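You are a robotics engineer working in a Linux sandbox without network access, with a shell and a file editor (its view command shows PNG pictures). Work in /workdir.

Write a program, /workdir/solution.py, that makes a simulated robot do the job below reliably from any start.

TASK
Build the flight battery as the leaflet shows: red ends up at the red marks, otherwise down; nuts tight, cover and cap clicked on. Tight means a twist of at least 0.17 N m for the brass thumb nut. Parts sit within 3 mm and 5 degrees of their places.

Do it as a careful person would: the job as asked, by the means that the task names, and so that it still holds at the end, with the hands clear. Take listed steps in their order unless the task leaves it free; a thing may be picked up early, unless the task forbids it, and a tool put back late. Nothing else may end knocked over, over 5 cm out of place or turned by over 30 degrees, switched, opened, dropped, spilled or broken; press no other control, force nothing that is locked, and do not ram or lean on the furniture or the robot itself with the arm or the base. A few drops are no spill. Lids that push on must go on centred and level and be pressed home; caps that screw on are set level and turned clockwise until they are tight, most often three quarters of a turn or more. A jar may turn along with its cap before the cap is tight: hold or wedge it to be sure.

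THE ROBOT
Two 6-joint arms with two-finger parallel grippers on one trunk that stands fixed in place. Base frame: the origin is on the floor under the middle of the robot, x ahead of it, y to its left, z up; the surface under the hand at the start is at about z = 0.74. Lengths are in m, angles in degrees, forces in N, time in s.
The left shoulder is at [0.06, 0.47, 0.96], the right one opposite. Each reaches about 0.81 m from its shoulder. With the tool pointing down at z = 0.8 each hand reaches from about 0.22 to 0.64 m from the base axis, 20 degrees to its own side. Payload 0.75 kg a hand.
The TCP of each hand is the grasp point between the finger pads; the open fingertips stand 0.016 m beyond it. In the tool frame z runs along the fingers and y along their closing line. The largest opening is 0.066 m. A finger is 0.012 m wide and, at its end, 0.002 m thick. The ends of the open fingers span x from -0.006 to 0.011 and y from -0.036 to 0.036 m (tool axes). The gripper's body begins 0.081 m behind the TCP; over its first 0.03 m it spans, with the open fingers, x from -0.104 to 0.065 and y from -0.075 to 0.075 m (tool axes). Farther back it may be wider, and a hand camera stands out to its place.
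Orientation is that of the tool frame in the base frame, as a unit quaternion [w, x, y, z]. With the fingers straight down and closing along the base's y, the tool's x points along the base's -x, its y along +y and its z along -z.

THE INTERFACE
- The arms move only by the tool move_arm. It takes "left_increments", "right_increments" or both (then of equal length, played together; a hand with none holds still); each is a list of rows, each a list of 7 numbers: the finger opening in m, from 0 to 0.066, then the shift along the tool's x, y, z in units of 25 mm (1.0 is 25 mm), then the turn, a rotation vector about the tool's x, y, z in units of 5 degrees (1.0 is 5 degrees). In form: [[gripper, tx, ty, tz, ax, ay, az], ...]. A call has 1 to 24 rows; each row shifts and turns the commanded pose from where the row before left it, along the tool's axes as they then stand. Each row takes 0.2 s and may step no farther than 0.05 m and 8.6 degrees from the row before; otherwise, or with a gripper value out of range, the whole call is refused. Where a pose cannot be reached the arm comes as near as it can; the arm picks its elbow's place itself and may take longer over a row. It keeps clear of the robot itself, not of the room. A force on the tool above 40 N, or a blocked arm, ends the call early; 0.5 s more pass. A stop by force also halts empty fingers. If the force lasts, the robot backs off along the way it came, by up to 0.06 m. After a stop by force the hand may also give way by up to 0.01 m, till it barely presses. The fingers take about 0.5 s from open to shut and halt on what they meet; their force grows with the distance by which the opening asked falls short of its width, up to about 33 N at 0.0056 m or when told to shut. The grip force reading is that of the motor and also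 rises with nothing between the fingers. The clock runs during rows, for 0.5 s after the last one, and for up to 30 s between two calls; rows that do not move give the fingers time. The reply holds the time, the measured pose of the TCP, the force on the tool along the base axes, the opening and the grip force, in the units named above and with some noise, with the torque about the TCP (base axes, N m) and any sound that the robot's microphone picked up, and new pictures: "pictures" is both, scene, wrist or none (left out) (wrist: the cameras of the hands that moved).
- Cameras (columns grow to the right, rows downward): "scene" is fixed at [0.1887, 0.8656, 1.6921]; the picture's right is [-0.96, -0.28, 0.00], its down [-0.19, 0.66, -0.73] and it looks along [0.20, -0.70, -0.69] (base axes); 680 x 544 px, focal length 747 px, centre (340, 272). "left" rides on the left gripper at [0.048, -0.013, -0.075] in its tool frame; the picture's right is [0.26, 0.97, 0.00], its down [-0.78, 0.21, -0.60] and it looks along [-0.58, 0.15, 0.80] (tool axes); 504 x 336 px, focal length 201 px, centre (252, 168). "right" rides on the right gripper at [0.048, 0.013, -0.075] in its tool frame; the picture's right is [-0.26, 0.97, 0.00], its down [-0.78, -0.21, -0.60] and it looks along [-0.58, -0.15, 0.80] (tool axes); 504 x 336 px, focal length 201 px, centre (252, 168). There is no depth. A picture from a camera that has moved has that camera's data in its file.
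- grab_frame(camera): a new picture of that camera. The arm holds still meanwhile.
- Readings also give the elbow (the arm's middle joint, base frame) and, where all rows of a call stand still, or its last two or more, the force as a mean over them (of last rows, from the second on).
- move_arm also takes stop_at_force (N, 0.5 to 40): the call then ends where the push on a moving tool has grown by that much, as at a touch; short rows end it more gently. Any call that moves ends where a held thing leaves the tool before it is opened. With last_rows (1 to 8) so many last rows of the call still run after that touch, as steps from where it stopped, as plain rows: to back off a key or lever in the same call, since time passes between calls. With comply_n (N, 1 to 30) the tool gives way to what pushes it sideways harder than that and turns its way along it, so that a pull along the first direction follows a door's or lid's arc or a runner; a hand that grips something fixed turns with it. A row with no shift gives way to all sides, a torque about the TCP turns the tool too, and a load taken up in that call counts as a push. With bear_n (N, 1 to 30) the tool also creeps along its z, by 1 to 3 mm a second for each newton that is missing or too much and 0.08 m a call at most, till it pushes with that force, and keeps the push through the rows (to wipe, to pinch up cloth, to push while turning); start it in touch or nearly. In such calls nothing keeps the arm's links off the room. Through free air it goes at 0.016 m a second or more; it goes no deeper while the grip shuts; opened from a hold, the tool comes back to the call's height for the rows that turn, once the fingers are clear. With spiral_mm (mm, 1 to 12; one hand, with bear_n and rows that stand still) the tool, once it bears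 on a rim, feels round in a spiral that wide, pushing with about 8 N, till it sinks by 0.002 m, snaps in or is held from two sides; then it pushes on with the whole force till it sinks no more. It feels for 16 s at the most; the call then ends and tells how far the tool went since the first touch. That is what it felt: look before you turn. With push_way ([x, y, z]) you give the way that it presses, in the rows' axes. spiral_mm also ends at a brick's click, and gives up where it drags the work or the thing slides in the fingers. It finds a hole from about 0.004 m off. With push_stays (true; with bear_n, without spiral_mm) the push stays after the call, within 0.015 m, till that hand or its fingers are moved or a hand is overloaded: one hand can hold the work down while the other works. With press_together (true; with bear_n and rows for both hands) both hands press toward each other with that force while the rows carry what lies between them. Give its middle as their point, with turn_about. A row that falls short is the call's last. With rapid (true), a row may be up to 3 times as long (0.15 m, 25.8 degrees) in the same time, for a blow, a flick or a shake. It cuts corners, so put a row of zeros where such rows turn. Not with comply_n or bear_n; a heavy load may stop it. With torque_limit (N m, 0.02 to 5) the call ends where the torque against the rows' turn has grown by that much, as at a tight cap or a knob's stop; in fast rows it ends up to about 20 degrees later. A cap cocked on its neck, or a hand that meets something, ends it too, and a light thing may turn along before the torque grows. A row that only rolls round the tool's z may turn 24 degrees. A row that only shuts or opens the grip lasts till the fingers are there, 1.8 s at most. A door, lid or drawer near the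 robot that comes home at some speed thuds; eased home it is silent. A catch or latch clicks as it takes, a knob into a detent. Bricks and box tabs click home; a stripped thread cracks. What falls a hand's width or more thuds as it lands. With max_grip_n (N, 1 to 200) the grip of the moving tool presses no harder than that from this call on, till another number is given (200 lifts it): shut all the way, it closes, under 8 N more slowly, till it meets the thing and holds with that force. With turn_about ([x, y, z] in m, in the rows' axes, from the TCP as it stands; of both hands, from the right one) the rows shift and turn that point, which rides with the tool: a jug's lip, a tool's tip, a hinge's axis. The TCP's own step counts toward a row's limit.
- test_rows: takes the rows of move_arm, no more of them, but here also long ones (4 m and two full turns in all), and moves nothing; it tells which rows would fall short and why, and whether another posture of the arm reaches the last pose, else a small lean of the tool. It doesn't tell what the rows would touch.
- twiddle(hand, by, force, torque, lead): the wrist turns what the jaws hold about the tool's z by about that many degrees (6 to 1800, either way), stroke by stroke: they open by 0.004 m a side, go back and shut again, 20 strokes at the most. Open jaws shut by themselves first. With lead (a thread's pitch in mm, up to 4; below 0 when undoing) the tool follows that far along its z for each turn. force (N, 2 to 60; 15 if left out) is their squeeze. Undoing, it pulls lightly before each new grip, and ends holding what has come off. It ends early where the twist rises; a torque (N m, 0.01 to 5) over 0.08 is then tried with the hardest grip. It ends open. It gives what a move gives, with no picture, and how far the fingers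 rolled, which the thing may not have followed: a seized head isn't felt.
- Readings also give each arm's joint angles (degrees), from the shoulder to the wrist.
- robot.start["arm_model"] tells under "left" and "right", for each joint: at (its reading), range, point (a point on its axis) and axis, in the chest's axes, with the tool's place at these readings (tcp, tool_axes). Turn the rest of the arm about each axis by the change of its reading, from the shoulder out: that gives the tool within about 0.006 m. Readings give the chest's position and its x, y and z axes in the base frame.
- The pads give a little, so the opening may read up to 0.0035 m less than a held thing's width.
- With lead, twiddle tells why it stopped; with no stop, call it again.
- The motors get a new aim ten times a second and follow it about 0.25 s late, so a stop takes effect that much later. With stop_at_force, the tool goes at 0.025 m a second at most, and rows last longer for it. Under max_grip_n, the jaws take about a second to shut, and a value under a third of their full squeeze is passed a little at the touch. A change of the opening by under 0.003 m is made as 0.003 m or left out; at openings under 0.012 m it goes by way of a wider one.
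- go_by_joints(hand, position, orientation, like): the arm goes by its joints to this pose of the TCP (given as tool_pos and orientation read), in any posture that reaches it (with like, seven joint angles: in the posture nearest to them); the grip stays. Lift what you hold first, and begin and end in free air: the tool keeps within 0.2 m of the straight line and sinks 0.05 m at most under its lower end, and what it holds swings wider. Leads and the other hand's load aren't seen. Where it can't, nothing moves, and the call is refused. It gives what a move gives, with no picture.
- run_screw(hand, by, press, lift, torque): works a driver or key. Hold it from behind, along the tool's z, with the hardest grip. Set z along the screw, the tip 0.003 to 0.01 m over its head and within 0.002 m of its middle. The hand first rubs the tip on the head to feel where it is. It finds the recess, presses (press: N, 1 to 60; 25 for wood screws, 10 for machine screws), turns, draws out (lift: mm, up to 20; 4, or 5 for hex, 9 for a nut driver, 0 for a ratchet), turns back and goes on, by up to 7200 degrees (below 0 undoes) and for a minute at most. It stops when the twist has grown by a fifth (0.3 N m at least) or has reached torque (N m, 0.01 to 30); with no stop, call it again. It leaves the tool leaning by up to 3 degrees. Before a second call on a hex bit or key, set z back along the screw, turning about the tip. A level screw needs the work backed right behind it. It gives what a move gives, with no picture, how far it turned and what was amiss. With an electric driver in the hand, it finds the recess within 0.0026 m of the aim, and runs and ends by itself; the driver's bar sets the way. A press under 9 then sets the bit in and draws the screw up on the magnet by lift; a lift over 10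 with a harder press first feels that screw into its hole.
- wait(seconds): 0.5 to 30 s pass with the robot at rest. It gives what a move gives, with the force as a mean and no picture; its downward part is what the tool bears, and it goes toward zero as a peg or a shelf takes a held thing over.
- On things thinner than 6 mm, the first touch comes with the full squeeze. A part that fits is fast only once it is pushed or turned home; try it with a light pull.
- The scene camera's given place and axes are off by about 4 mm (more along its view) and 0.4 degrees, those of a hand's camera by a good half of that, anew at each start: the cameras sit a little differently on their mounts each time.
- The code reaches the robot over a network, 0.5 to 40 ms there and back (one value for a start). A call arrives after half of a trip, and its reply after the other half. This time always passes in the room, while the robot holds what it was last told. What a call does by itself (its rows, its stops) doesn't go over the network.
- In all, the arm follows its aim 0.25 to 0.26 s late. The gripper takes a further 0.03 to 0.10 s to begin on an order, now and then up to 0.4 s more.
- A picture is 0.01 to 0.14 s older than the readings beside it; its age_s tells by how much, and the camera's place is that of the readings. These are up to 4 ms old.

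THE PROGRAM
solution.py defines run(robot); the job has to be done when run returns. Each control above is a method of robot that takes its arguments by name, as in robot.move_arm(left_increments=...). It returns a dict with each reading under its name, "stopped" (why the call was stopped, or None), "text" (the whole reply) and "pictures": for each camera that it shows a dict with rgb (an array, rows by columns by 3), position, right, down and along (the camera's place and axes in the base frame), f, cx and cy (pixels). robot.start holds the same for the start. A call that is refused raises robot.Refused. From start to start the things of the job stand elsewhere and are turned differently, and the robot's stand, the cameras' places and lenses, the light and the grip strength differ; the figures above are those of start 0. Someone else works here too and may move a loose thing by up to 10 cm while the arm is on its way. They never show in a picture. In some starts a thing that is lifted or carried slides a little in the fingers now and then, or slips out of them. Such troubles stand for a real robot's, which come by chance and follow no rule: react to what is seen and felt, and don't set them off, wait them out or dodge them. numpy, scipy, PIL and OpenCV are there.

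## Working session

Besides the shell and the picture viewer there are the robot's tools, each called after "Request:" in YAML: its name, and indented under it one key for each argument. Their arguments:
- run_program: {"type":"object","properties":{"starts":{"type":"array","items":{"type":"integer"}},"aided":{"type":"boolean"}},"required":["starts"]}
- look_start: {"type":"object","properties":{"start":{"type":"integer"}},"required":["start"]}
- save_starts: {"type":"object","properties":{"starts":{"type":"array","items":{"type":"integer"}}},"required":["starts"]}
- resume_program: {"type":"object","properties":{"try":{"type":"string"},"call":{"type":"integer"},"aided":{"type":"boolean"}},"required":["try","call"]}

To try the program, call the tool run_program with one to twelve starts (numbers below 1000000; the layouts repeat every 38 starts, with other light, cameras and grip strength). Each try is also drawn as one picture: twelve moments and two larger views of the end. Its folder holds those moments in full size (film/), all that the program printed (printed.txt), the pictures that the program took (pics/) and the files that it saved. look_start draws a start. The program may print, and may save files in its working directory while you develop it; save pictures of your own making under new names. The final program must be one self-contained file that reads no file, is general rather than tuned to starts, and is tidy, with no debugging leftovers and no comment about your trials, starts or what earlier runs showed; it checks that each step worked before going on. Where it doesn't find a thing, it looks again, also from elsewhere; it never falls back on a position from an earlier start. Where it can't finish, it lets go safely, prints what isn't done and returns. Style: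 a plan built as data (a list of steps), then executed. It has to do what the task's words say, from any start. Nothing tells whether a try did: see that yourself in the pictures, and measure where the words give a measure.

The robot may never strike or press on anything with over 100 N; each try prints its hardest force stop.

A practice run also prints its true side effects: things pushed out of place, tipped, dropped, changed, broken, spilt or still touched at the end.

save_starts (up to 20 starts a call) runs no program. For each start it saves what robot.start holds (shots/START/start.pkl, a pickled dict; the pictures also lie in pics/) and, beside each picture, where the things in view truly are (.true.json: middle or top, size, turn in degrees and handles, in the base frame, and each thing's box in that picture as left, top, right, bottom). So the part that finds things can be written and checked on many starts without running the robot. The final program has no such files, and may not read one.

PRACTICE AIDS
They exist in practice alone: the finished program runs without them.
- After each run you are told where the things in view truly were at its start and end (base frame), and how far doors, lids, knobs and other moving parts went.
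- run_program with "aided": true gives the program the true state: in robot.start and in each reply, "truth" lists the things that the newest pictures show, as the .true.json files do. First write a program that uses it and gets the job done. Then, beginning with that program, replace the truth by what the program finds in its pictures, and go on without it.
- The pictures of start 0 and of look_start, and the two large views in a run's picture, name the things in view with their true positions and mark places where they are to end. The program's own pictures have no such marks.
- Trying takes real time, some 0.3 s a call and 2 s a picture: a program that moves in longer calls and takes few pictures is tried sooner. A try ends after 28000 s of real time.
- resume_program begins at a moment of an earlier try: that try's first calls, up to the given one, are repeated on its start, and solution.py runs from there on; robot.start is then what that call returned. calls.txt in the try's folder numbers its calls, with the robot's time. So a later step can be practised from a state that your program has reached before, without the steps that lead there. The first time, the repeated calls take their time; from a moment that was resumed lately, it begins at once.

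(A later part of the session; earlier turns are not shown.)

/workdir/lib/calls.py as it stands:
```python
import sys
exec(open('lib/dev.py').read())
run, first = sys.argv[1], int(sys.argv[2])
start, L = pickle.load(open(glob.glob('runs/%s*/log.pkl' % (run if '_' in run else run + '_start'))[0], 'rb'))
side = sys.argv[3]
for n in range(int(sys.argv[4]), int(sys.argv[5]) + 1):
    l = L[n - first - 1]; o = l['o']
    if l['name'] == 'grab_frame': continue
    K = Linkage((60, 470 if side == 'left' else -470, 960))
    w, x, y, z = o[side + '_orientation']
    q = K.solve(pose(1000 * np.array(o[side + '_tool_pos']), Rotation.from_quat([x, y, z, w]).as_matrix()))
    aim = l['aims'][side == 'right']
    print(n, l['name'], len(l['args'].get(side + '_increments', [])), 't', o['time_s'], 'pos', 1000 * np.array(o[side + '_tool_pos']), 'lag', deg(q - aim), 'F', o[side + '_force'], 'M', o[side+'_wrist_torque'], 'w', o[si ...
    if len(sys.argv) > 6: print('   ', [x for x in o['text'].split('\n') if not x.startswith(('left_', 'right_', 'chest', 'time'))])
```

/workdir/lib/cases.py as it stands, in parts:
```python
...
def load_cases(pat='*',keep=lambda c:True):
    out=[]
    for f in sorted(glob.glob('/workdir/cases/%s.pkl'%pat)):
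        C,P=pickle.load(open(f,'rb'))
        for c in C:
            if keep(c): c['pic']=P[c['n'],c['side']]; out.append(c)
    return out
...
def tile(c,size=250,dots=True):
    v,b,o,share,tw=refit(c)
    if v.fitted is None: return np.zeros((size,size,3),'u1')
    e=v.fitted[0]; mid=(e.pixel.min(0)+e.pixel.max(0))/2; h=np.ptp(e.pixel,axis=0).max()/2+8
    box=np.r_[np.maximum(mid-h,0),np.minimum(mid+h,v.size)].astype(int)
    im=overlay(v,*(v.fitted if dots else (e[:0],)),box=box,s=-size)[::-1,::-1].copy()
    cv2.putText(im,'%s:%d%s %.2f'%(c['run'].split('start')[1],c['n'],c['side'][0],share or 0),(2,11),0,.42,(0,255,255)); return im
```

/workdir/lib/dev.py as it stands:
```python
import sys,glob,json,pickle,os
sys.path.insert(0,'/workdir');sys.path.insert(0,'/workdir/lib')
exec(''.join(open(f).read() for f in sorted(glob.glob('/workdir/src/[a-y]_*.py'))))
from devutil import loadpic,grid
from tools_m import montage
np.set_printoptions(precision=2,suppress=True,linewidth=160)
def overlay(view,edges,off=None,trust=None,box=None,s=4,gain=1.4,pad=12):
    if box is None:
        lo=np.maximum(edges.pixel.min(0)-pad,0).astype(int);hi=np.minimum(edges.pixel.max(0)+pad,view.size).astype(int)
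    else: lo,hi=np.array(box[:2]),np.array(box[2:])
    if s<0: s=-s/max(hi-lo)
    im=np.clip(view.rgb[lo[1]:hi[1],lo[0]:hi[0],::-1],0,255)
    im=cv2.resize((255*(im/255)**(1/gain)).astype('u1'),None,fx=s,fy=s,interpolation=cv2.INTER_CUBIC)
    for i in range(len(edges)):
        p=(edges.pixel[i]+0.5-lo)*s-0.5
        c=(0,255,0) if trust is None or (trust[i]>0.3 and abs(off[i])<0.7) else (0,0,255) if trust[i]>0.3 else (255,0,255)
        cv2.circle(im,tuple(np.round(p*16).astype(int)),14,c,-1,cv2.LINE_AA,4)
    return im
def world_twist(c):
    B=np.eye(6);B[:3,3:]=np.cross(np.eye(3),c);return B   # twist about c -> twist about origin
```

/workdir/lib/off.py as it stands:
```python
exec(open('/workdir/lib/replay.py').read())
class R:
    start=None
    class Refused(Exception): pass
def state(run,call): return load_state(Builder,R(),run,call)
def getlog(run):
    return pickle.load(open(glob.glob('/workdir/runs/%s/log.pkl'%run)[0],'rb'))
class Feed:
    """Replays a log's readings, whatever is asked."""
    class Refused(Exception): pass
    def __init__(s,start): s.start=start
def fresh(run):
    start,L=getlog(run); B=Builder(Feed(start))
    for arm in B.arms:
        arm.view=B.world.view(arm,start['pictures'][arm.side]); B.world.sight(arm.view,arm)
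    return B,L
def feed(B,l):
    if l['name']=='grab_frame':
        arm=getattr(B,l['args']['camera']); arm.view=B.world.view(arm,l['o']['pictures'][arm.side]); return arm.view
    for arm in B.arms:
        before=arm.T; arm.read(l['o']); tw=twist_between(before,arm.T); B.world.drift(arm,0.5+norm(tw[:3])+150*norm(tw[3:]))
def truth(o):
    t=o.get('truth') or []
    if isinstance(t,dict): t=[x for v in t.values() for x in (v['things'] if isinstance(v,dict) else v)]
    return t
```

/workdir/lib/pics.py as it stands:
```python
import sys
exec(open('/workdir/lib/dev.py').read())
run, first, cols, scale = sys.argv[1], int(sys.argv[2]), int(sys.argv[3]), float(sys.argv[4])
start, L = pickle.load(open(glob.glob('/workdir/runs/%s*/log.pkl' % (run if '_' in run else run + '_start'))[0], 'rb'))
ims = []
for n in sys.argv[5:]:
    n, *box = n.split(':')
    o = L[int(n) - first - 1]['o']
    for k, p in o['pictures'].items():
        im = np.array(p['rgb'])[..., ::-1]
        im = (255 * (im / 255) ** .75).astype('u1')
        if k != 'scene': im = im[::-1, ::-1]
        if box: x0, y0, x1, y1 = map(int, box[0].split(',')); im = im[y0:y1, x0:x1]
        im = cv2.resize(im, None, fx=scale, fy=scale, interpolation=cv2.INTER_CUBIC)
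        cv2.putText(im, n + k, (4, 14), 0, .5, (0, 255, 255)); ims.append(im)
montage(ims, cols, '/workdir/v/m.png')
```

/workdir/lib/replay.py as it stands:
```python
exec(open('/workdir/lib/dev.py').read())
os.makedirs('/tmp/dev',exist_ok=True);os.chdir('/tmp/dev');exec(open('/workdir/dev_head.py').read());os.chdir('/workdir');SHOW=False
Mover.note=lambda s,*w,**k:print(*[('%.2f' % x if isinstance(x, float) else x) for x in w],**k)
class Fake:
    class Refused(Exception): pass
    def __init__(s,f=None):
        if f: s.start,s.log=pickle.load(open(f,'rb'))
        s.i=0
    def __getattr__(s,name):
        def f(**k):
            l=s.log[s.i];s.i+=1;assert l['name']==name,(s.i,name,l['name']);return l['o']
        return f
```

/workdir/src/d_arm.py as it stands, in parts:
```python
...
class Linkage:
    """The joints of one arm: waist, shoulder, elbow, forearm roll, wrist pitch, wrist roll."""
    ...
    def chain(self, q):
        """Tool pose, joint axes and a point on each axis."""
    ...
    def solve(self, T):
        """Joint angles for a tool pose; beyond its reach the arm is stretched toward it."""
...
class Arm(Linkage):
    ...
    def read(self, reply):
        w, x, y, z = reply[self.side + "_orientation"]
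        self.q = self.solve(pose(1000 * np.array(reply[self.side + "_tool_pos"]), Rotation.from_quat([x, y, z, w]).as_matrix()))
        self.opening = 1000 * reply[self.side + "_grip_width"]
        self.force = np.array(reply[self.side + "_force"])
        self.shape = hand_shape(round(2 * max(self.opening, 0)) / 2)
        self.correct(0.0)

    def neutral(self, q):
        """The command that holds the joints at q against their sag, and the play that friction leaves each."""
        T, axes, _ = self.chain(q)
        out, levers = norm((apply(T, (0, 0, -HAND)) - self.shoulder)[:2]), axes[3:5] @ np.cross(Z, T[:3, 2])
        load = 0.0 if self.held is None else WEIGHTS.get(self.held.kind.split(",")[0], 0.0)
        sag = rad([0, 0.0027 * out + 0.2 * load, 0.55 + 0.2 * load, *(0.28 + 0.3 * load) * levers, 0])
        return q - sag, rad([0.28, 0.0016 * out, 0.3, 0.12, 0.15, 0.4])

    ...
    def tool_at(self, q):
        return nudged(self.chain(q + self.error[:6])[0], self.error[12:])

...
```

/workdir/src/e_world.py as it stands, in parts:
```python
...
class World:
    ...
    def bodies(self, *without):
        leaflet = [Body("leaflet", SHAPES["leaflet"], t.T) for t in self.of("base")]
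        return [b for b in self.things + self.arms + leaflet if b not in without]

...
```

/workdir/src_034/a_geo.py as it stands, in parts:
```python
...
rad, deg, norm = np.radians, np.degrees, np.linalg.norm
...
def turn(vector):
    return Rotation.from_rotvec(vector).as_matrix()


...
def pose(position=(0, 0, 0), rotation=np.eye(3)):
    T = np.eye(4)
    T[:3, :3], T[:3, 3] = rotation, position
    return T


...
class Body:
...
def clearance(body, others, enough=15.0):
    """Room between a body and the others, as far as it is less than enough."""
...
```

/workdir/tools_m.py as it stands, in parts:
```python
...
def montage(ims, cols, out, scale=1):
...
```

```bash
cd /workdir && grep -A12 -m1 "choose link" runs/039_start8/notes.txt | cut -c1-160; python3 lib/calls.py 039_start8 0 right 294 309 | cut -c1-200; grep -A16 -m1 "STATE cell 7" runs/039_start6/notes.txt | cut -c1-160;  python3 lib/calls.py 039_start6 0 left 230 243 | cut -c1-200
```

```text
293 choose link 0.60
293 hold [ 0.    0.   13.07] 45.00
296 seen 0.90 [ 353.84 -182.95  739.95]
298 settle 0 -12.50 298 [ 2.26  1.53  0.    0.77 -0.71  0.01]
299 settle 1 -13.88 299 [ 1.7  -0.15  0.    0.31  0.09 -0.34]
300 settle 2 -14.69 300 [ 0.19 -0.42  0.    0.04  0.27  0.31]
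301 dipped [-1.56  0.46 -3.62]
303 settle 0 -8.72 303 [ 4.26  2.54  0.    1.12 -1.18  0.38]
304 settle 1 -11.56 304 [0.08 1.26 0.   0.14 0.33 0.37]
305 dipped [ 0.67 -0.85 -2.75]
307 settle 0 -8.28 307 [ 4.04  3.15  0.    0.88 -1.09  0.02]
308 settle 1 -11.59 308 [-0.3   0.81  0.   -0.04  0.14  0.37]
309 dipped [ 1.2   0.47 -1.72]
294 move_arm 2 t 425.4 pos [525.3 -59.3 970.4] lag [ 0.01  1.48  0.75 -0.12 -0.01  0.05] F [10.1, 7.9, 0.5] M [-0.17, 0.04, 0.02] w 0.037 None 
295 move_arm 23 t 430.6 pos [ 369.1 -198.7  791.1] lag [ 0.54  1.27 -0.46 -1.35 -0.61  1.37] F [6.3, 3.8, -6.6] M [0.12, 0.02, 0.07] w 0.037 None 
297 move_arm 3 t 431.8 pos [ 370.1 -199.3  777.5] lag [-0.11  0.13 -0.01  0.62 -0.38 -0.47] F [2.6, 0.0, 3.1] M [0.03, 0.03, 0.04] w 0.037 None 
299 move_arm 3 t 433.0 pos [ 371.1 -197.6  778.7] lag [-0.    0.27  0.06  0.02 -0.4   0.15] F [0.3, 0.9, 3.3] M [-0.09, 0.07, -0.16] w 0.037 None 
300 move_arm 3 t 434.1 pos [ 372.7 -197.4  779.4] lag [ 0.08  0.3   0.11  0.39 -0.26 -0.03] F [1.9, 0.7, 2.1] M [-0.03, 0.08, -0.04] w 0.037 None 
301 move_arm 6 t 435.9 pos [ 365.9 -200.6  765.1] lag [-0.01  0.37  0.24  0.11  0.14 -0.62] F [0.5, 0.7, 3.5] M [0.11, -0.05, 0.02] w 0.037 None 
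302 move_arm 3 t 437.0 pos [ 366.9 -201.1  773.8] lag [ 0.57  1.24  0.27  0.78 -0.59 -0.58] F [2.0, 1.8, -7.6] M [0.13, -0.1, 0.01] w 0.037 None 
304 move_arm 3 t 438.2 pos [ 371.9 -199.9  776.3] lag [ 0.33  0.19  0.27  0.16 -0.4   0.13] F [-0.1, -0.3, 3.6] M [0.09, 0.04, 0.04] w 0.037 None 
305 move_arm 5 t 439.7 pos [ 368.2 -202.2  766. ] lag [ 0.31  0.24  0.24  0.4  -0.29 -0.5 ] F [-0.5, -0.1, 2.9] M [0.07, -0.06, 0.04] w 0.037 None 
306 move_arm 3 t 440.9 pos [ 367.1 -201.8  773.3] lag [ 0.27  1.44  0.93  0.37 -0.1  -0.77] F [-3.4, -0.6, -6.1] M [0.1, -0.05, 0.04] w 0.037 None 
308 move_arm 3 t 442.0 pos [ 372.4 -199.4  776.3] lag [ 0.29  0.2   0.77 -0.22 -0.69  0.42] F [-3.9, -2.8, 5.0] M [-0.22, 0.1, -0.03] w 0.037 None 
309 move_arm 5 t 443.6 pos [ 368.9 -200.8  767. ] lag [ 0.29  0.21  0.74  0.13 -0.25 -0.22] F [-5.9, -2.4, 2.9] M [0.09, -0.05, 0.02] w 0.037 None 
231 STATE cell 7
231 choose cell, red up 1.04
231 hold [ 0.    0.   62.17] 50.00
234 ends 377 357 0
234 seen 0.80 [428.35  43.19 745.83]
236 ends 375 355 0
236 settle 0 -31.01 236 [-13.54 -17.34   0.    -2.5   -0.56  -2.04]
237 dipped [ 2.53  1.15 29.83]
239 ends 339 315 0
239 settle 0 -52.53 239 [-1.14 -4.47  0.   -2.37 -0.61 -0.41]
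240 dipped [ 4.1  -2.11 37.32]
242 ends 281 261 0
242 settle 0 -57.89 242 [-1.27 -4.68  0.   -2.25 -0.49 -0.45]
243 dipped [ 2.84  0.03 37.2 ]
244 TROUBLE cell 8 the fingers do not get round the cell, red up
244 choose cell, red up 1.04
244 hold [ 0.    0.   62.17] 50.00
232 move_arm 2 t 362.7 pos [585.   14.7 873.7] lag [0.23 2.59 0.68 0.2  0.31 0.23] F [-1.9, 1.3, -0.2] M [-0.05, 0.09, 0.05] w 0.0359 None 
233 move_arm 17 t 366.7 pos [443.1  62.6 858.7] lag [ 2.4   1.88 -0.14 -0.13 -0.05  0.43] F [8.6, -9.4, -2.9] M [0.1, -0.03, -0.1] w 0.0359 None 
235 move_arm 5 t 367.5 pos [442.6  62.5 858.8] lag [ 2.19 -1.26 -0.2  -0.21  1.33  1.5 ] F [6.2, -3.7, -1.8] M [0.05, -0.03, -0.12] w 0.0359 None 
237 move_arm 13 t 369.5 pos [429.1  52.1 861.7] lag [ 0.47 -3.97  0.52 -0.37  1.04  1.19] F [0.0, 2.3, -0.6] M [-0.13, -0.08, -0.05] w 0.0359 None 
238 move_arm 4 t 370.9 pos [431.3  47.8 880.1] lag [ 0.49 -3.61  0.41 -0.49  1.26  1.54] F [-0.6, 3.3, -1.7] M [0.09, 0.07, -0.02] w 0.0359 None 
240 move_arm 21 t 375.7 pos [430.9  48.7 869.1] lag [ 0.51 -4.27  0.38 -0.45  1.07  1.18] F [-3.4, 7.1, 2.1] M [0.01, -0.01, 0.03] w 0.0359 None 
241 move_arm 5 t 377.2 pos [431.5  47.8 885.5] lag [ 0.47 -4.36  0.28 -0.23  1.12  1.1 ] F [-0.9, 1.0, 3.0] M [0.06, 0.05, 0.07] w 0.0359 None 
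243 move_arm 23 t 382.4 pos [429.6  50.8 869.1] lag [ 0.49 -4.51  0.59 -0.5   0.99  1.41] F [0.1, 2.5, 1.9] M [0.01, 0.04, -0.03] w 0.0359 None 
```

```bash
cd /workdir && cat > lib/tr.py <<'E'
exec(open('/workdir/lib/off.py').read())
run,name=sys.argv[1:3]; start,L=getlog(run); first=int(sys.argv[5]) if len(sys.argv)>5 else 0
last=None
for n,l in enumerate(L,1+first):
    if int(sys.argv[3])<=n<=int(sys.argv[4]):
        t=[x for x in truth(l['o']) if name in x['name']]
        if name=='cell': t=[x for x in t if 'round' in x['name'] and x['centre'][0]>.55 and abs(x['centre'][1]+.03)<.06]
        s=' '.join('(%.1f %.1f %.1f)'%tuple(1000*np.array(x['centre'])) for x in t)
        if t and s!=last: print(n,s); last=s
E
python3 - <<'E'
exec(open('/workdir/lib/off.py').read())
start,L=getlog('039_start6')
for n in (233,235,237): print([x for x in L[n-1]['o']['text'].split('\n') if not x.startswith(('left_', 'right_', 'chest', 'time','truth'))], L[n-1]['o']['right_tool_pos'],[k for k in L[n-1]['o'] if not k.startswith(('left','right'))])
print(truth(L[233]['o'])[:2])
E
grep "seated\|^[0-9]* lower" runs/039_start6/notes.txt | cut -c1-150 | head -40
```

```text
["left joints allow a turn about the tool's z of: [280.0, -60.0]", 'the left wrist leant on something, up to 5 N'] [0.3663, -0.0469, 0.8743] ['stopped', 'text', 'time_s', 'the left wrist leant on something, up to 5 N', 'chest position', 'chest axes', 'truth', 'pictures']
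['left hand out of reach, approached as far as the arm can: row 1 (row 1: the arm would meet the other arm; short by 0.019 m and 2.0 degrees)', "left joints allow a turn about the tool's z of: [280.0, -60.0]", 'the left wrist leant on something, up to 5 N'] [0.3659, -0.0468, 0.874] ['stopped', 'text', 'time_s', 'the left wrist leant on something, up to 5 N', 'chest position', 'chest axes', 'truth', 'pictures']
['left hand out of reach, approached as far as the arm can: row 7 (row 7: the arm would meet the other arm; short by 0.003 m and 0.0 degrees)', "left joints allow a turn about the tool's z of: [90.0, -60.0]", 'the left wrist leant on something, up to 5 N'] [0.3707, -0.0508, 0.8739] ['stopped', 'text', 'time_s', 'the left wrist leant on something, up to 5 N', 'chest position', 'chest axes', 'truth', 'pictures']
[{'name': 'round cell', 'centre': [0.588, -0.068, 0.793], 'size': [0.021, 0.021, 0.07], 'yaw': 42.0, 'tilt': 12, 'foot_top_z': [0.756, 0.831]}, {'name': 'round cell', 'centre': [0.563, -0.043, 0.788], 'size': [0.021, 0.021, 0.07], 'yaw': -113.0, 'tilt': 12, 'foot_top_z': [0.751, 0.825]}]
55 lower [-0.74 -0.39 -1.99] [ 0.11 -0.09 -0.1 ]
59 seated cell, red up [True, True] 0.94 0.89 [[ 0.05 -0.51 -0.21]] [-0.24 -0.75 -0.04]
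82 lower [-0.45  0.26  0.46] [ 0.26 -0.19 -0.13]
86 seated cell, red down [True, False] 0.96 0.57 [[-0.08  0.18  0.27]] [-0.38 -0.35  0.  ]
107 lower [-0.06 -0.5  -0.45] [ 0.27 -0.14 -0.1 ]
111 seated cell, red down [True, None] 0.92 None [[-0.2  -0.24 -0.34]] [ 0.12 -0.37 -0.01]
133 lower [-0.44  0.83 -0.22] [-0.03 -0.03  0.17]
137 seated cell, red up [True, True] 0.98 0.88 [[ 0.05 -0.08  0.21]] [-0.34 -0.54 -0.01]
163 lower [ 0.21  1.03 -0.45] [-0.08  0.18 -0.23]
167 seated cell, red up [True, True] 0.93 0.72 [[ 0.62  0.2  -0.12]] [-0.2  -0.64 -0.03]
200 lower [ 0.45  0.13 -0.68] [-0.1   0.09  0.11]
204 seated cell, red down [True, None] 0.93 None [[-0.19 -0.03  0.22]] [-0.02 -0.51  0.  ]
227 lower [-0.95 -0.48  0.74] [ 0.06 -0.35 -0.31]
231 seated cell, red down [True, True] 0.88 0.64 [[ 0.27  0.32 -0.45]] [-0.27  0.01 -0.01]
```

```bash
cd /workdir && ls runs/039_start6/film; python3 lib/pics.py 039_start6 0 2 1.2 229 230 234 242; python3 - <<'E'
exec(open('/workdir/lib/off.py').read())
for f in sorted(glob.glob('runs/039_*')):
    run=f.split('/')[1]; start,L=getlog(run); out=[]
    for n,l in enumerate(L,1):
        for x in l['o']['text'].split('\n'):
            if not x.startswith(('left_', 'right_', 'chest', 'time','truth','left joints allow','right joints allow','heard: snap')) and 'torque' not in x and l['name']!='grab_frame': out.append((n,x[:110]))
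    print(run,len(out),*out[:5],sep='\n   ') if out else 0
E
```

```text
00_0s.png
01_28s.png
02_59s.png
03_76s.png
04_101s.png
05_134s.png
06_167s.png
07_210s.png
08_260s.png
09_307s.png
10_382s.png
11_459s.png
039_start3
   2
   (881, 'stopped in row 10 (right hand): the held thing left the tool; the commanded pose is now the measured one')
   (886, 'stopped in row 10 (right hand): the held thing left the tool; the commanded pose is now the measured one')
039_start6
   5
   (233, 'the left wrist leant on something, up to 5 N')
   (235, 'left hand out of reach, approached as far as the arm can: row 1 (row 1: the arm would meet the other arm; shor')
   (235, 'the left wrist leant on something, up to 5 N')
   (237, 'left hand out of reach, approached as far as the arm can: row 7 (row 7: the arm would meet the other arm; shor')
   (237, 'the left wrist leant on something, up to 5 N')
039_start8
   444
   (130, 'stops so far: 1')
   (130, 'stopped in row 3 (left hand): the arm was blocked (hand on the other arm); the commanded pose is now the measu')
   (131, 'stops so far: 1')
   (132, 'stops so far: 1')
   (133, 'stops so far: 1')
```

View /workdir/v/m.png

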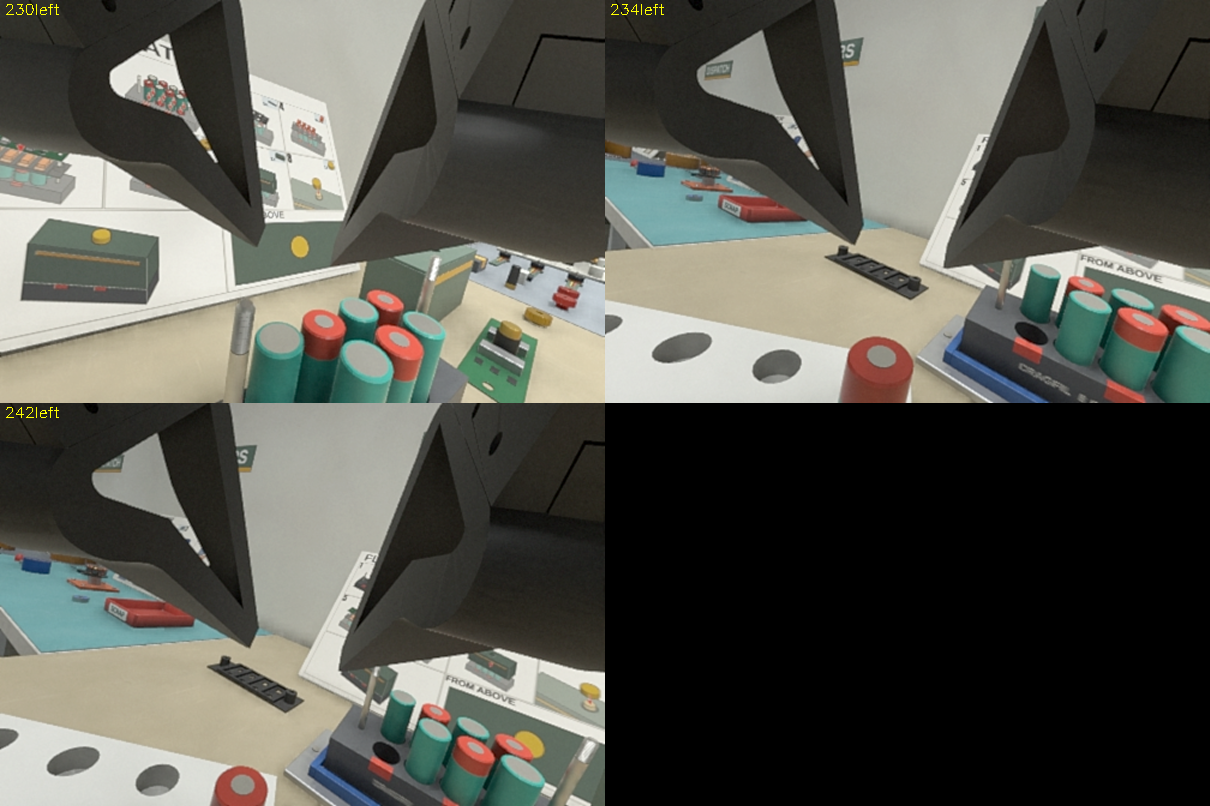

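```bash
cd /workdir && cat > t.py <<'E'
exec(open('lib/off.py').read())
def path_of(run,n,side,aim0):
    start,L=getlog(run); l=L[n-1]; K=Linkage((60,470 if side=='left' else -470,960))
    T=K.chain(L[n-2]['aims'][side=='right'])[0]; out=[]
    for r in l['args'][side+'_increments']:
        T=T@pose(25*np.array(r[1:4]),turn(rad(5*np.array(r[4:])))); out.append(K.solve(T))
    return L,out
for run,st,n in (('039_start6',231,233),('039_start8',126,130)):
    if not glob.glob('runs/%s/state_%d.pkl'%(run,st)): print(sorted(int(f.split('_')[-1][:-4]) for f in glob.glob('runs/%s/state_*'%run))[:16]); continue
    B=state(run,st); L,P=path_of(run,n,'left',None); a=B.left
    for arm in B.arms: arm.read(L[n-2]['o'])
    print(run,'right',B.right.T[:3,3],B.right.T[:3,2],'left',a.T[:3,3])
    for q in P:
        q=q+(q-a.neutral(q)[0]); T=a.tool_at(q); h=Body('hand',a.shape,T)
        print(T[:3,3],T[:3,2],{b.kind[:5]+str(i):round(c,1) for i,b in enumerate(B.world.bodies(a)) for c in [clearance(h,[b],40)] if c<(40 if b.kind=='hand' else 20)})
    a.read(L[n-1]['o']); B.right.read(L[n-1]['o']); print('end',a.T[:3,3],B.right.T[:3,3],clearance(a,[B.right],60))
E
python3 t.py; grep -B6 -A3 "^130 " runs/039_start8/notes.txt | cut -c1-200
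```

```text
039_start6 right [379.95 -56.91 879.86] [ 0.84  0.34 -0.43] left [582.24   5.21 876.15]
[563.46   0.12 873.49] [ 0.45 -0.48 -0.75] {'base0': np.float64(7.8)}
[547.86  -1.16 863.39] [ 0.43 -0.44 -0.79] {'base0': np.float64(9.2)}
[533.09  -1.05 854.3 ] [ 0.42 -0.39 -0.82] {'base0': np.float64(16.9)}
[519.25   0.29 846.34] [ 0.41 -0.34 -0.85] {}
[506.38   2.64 839.6 ] [ 0.41 -0.28 -0.87] {'hand20': np.float64(30.9)}
[494.51   5.82 834.17] [ 0.41 -0.22 -0.88] {'hand20': np.float64(20.2)}
[483.66   9.61 830.11] [ 0.42 -0.16 -0.89] {'hand20': np.float64(13.9)}
[473.8   13.79 827.47] [ 0.44 -0.11 -0.89] {'hand20': np.float64(10.2)}
[464.87  18.17 826.3 ] [ 0.46 -0.05 -0.88] {'cell,12': np.float64(14.3), 'hand20': np.float64(6.1)}
[456.82  22.53 826.61] [ 0.49  0.01 -0.87] {'cell,12': np.float64(8.6), 'hand20': np.float64(2.7)}
[449.54  26.69 828.39] [ 0.52  0.06 -0.85] {'cell,12': np.float64(5.5), 'hand20': np.float64(-1.0)}
[442.91  30.47 831.64] [ 0.56  0.11 -0.82] {'cell,12': np.float64(3.7), 'hand20': np.float64(-1.6)}
[436.8   33.72 836.31] [ 0.6   0.15 -0.79] {'cell,12': np.float64(4.3), 'hand20': np.float64(-3.4)}
[431.05  36.3  842.36] [ 0.64  0.19 -0.74] {'cell,12': np.float64(7.3), 'hand20': np.float64(-5.6)}
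[425.5   38.09 849.72] [ 0.68  0.22 -0.7 ] {'cell,12': np.float64(11.8), 'hand20': np.float64(-6.4)}
[419.96  39.02 858.31] [ 0.73  0.24 -0.64] {'cell,12': np.float64(18.4), 'hand20': np.float64(-10.2)}
[419.96  39.02 858.31] [ 0.73  0.24 -0.64] {'cell,12': np.float64(18.4), 'hand20': np.float64(-10.2)}
end [438.9   52.4  857.53] [372.45 -51.4  879.26] -6.944832805108788
[38, 49, 62, 63, 67, 80, 89, 90, 94, 105, 116, 117, 121, 139, 151, 155]
124 seen 0.83 [344.3   34.77 746.23]
126 ends 206 198 0
126 settle 0 -12.47 126 [-14.86 -15.84   0.    -0.94  -0.29  -3.29]
127 settle 1 -9.54 127 [-13.59 -12.07   0.    -0.4   -0.2   -2.55]
128 settle 2 -8.54 128 [-14.68 -10.42   0.    -0.01   0.13  -2.15]
129 settle 3 -7.95 129 [-12.46 -10.57   0.    -0.17  -0.12  -2.4 ]
130 HEARD None stopped in row 3 (left hand): the arm was blocked (hand on the other arm); the commanded pose is now the measured one
130 settle 4 -7.76 130 [-12.4  -11.51   0.    -0.15  -0.11  -2.39]
131 dipped [ 12.11  12.86 -10.97]
132 settle 0 0.07 132 [-13.73 -10.39   0.07  -0.24   0.62  -2.46]
133 settle 1 0.66 133 [-7.67 -6.31  0.66 -0.59  0.41 -1.46]
```

```bash
cd /workdir && awk '$1>=862 && $1<=956' runs/039_start3/notes.txt | grep -v "settle" | cut -c1-190 | head -60; python3 lib/tr.py 039_start3 cover 850 956;  python3 lib/calls.py 039_start3 0 right 878 888 | cut -c1-260
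```

```text
865 turned -20.03 22.40 None [0.24, 0.05, 0.21] [-0.65  1.24 -0.19  0.48  0.26 -0.83] []
869 turned -20.21 22.40 None [0.08, -0.07, 0.25] [-0.67  1.41 -0.36  0.56  0.37 -1.13] []
873 turned -20.07 22.40 None [0.07, -0.03, 0.27] [-0.58  1.13  0.02  0.32  0.15 -1.04] []
877 turned -20.56 22.70 None [0.15, -0.03, 0.49] [-0.72  1.74 -1.14  0.41  0.84 -1.57] []
881 HEARD None stopped in row 10 (right hand): the held thing left the tool; the commanded pose is now the measured one
881 turned 33.01 0.00 stopped in row 10 (right hand): the held thing left the tool; the commanded pose is now the measured one [0.08, 0.0, -0.01] [0.   1.48 0.55 0.01 0.14 0.  ] []
886 HEARD None stopped in row 10 (right hand): the held thing left the tool; the commanded pose is now the measured one
886 turned 34.43 0.00 stopped in row 10 (right hand): the held thing left the tool; the commanded pose is now the measured one [0.09, 0.04, 0.0] [0.   1.48 0.55 0.   0.14 0.  ] []
889 STATE tightening the right nut
889 choose cover 0.11
889 hold [  0.   -30.    64.46] 30.00
893 seen 0.87 [ 639.06 -258.84  739.74]
896 dipped [-0.04  0.22 -4.03]
902 at grip True 0.76 [-0.25  0.28 -1.97  0.01  0.01  0.  ]
903 shut 57.40 [-0.25  0.05 -1.96  0.    0.01  0.  ]
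904 STATE lifted
905 post [478.35   1.86 893.1 ] [396.12  28.6  912.13] 0.69 0.92
907 TROUBLE cover no free way for the right hand
910 lower [2.36 0.47 4.12] [ 0.03 -0.56 -0.13]
911 lower [-1.53  0.13 -0.07] [ 0.12 -0.05  0.18]
913 choose cover 0.75
913 hold [  0.   -20.    65.07] 45.00
916 seen 0.88 [ 609.19 -270.57  739.91]
923 dipped [ -2.42  -0.81 -12.2 ]
928 at grip True 0.74 [ 1.13  0.56  1.31 -0.    0.    0.  ]
929 shut 57.40 [ 0.63  0.57  1.21 -0.    0.   -0.  ]
930 STATE lifted
930 post [477.48   2.33 891.66] [395.31  29.41 910.51] 0.69 0.93
934 watch right base None None; 934 watch left base True 0.89; 934 cover 1.00 [True, True] 0.70 0.98 [ 0.03 -0.36  0.11] [ 0.32  0.05 -0.01]
937 watch right base None None; 937 watch left base True 0.89; 937 cover 0.00 [True, True] 0.64 0.98 [-0.    0.04 -0.01] [-0.06  0.03 -0.03]
938 feel [-1.76  0.43 -6.63] [-0.27  0.22  0.42]
940 watch right base None None; 940 watch left base True 0.91; 940 cover 1.00 [True, True] 0.67 0.98 [-0.01  0.17 -0.04] [-0.13 -0.01 -0.02]
940 depths -6.68 -7.05 -6.30
940 STATE entered
941 lower [ 1.78 -0.32 54.27] [-0.2  -0.43 -0.14]
942 lower [ 0.95 -0.94 45.09] [-0.14 -0.21 -0.2 ]
943 lower [ 1.25 -0.65 38.89] [-0.1  -0.21 -0.18]
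944 lower [ 1.85 -0.21 32.21] [-0.04 -0.17 -0.24]
945 lower [ 0.56 -0.97 22.54] [-0.16 -0.13 -0.29]
946 lower [ 1.4  -1.02 14.51] [-0.23 -0.29 -0.08]
947 lower [ 0.34 -0.26  6.24] [-0.07 -0.1   0.11]
948 lower [ 1.1   0.15 -0.26] [ 0.13 -0.46  0.16]
948 STATE lowered
952 seated cover [True, True] 0.94 0.86 [[ 0.05 -0.11  1.46]
952 STATE cover
953 TROUBLE clicking the cover on no free way for the right hand
954 TROUBLE clicking the cover on no free way for the right hand
955 TROUBLE clicking the cover on no free way for the right hand
956 TROUBLE clicking the cover on no free way for the right hand
956 STATE end
878 move_arm 2 t 1485.8 pos [572.9 -81.  865.6] lag [-0.33  2.01 -1.6   0.59  0.82 -1.12] F [4.9, 4.3, 1.5] M [-0.19, 0.03, 0.03] w 0.0347 None 
879 move_arm 18 t 1489.9 pos [576.1 -87.9 867.7] lag [ 0.25  1.21  0.07 -0.13  0.21  0.22] F [-18.8, -10.3, -0.6] M [0.04, 0.02, -0.14] w 0.0347 None 
880 move_arm 2 t 1491.0 pos [576.4 -87.8 867.5] lag [ 0.24  1.37 -0.21 -0.14  0.32  0.26] F [-18.2, -9.3, 0.6] M [-0.03, 0.06, -0.12] w 0.0238 None 
881 move_arm 18 t 1495.0 pos [573.  -77.8 878.5] lag [ -6.06 -13.16  26.34  20.42 -27.42 -60.12] F [-2.5, -1.8, -0.1] M [0.08, 0.0, -0.01] w 0.0 stopped in row 10 (right hand): the held thing left the tool; the commanded pose is now the measured one 
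882 move_arm 2 t 1496.2 pos [573.7 -79.  878.5] lag [-0.08  1.56  0.35 -0.15  0.45 -0.01] F [-3.3, -2.2, 0.0] M [0.03, -0.12, 0.1] w 0.035 None 
883 move_arm 10 t 1498.7 pos [573.8 -88.8 865.1] lag [ 0.37  0.45  1.95 -0.32 -0.64  0.31] F [-18.0, -10.1, 0.6] M [-0.06, -0.04, -0.14] w 0.035 None 
884 move_arm 3 t 1499.8 pos [574.9 -88.1 868.9] lag [ 0.32  0.55  1.69  0.09 -0.38 -0.57] F [-19.5, -10.6, -0.9] M [0.08, -0.06, 0.06] w 0.035 None 
885 move_arm 2 t 1500.9 pos [575.7 -87.7 869.2] lag [ 0.32  1.84 -0.99 -0.12  1.38  0.02] F [-18.4, -10.0, -0.2] M [0.11, -0.26, 0.02] w 0.0238 None 
886 move_arm 18 t 1504.9 pos [570.3 -76.  879.9] lag [ -5.96 -13.44  26.52  21.21 -27.23 -61.77] F [-1.0, -0.9, -1.1] M [0.09, 0.04, 0.0] w 0.0 stopped in row 10 (right hand): the held thing left the tool; the commanded pose is now the measured one 
887 move_arm 2 t 1506.0 pos [568.8 -74.7 879.5] lag [ 0.21  1.51  0.51 -0.14  0.3   0.05] F [-6.0, -3.8, -1.3] M [0.11, -0.01, -0.01] w 0.035 None 
888 move_arm 10 t 1508.6 pos [574.5 -90.3 865.3] lag [ 0.3   0.54  1.65 -0.65 -0.32  0.57] F [-18.0, -9.5, 0.7] M [0.01, -0.09, -0.17] w 0.035 None 
```

```bash
cd /workdir && pgrep -f harvest; cat > t.py <<'E'
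exec(open('lib/cases.py').read())
C=load_cases(keep=lambda c:c['body'][0]=='link' and c['share'] is not None)
sel=sorted([c for c in C if c['held'] and c['held']!=c['side']],key=lambda c:c['share'])[:18:3]+sorted([c for c in C if c['held']==c['side']],key=lambda c:c['share'])[:48:4]+sorted([c for c in C if c['caller'] in('confirm','take')],key=lambda c:c['share'])[:12:2]
montage([tile(c) for c in sel],6,'v/m.png')
E
python3 t.py
```

```text
6183
6332
6343Traceback (most recent call last):
  File "/workdir/t.py", line 2, in <module>
    C=load_cases(keep=lambda c:c['body'][0]=='link' and c['share'] is not None)
  File "<string>", line 11, in load_cases
KeyError: (9, 'left')
```

View /workdir/v/m.png

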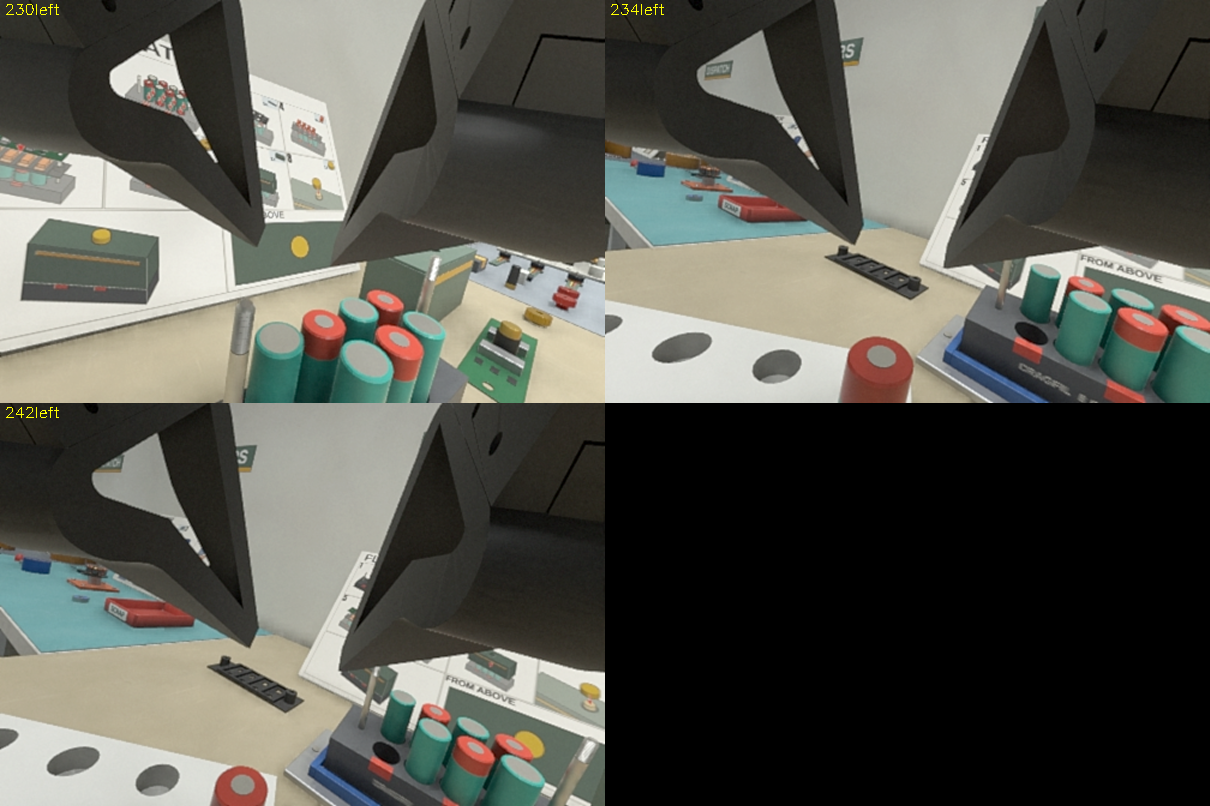

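```bash
cd /workdir && while pgrep -f harvest.py >/dev/null; do sleep 3; done; python3 t.py && echo ok
```

```text
ok
```

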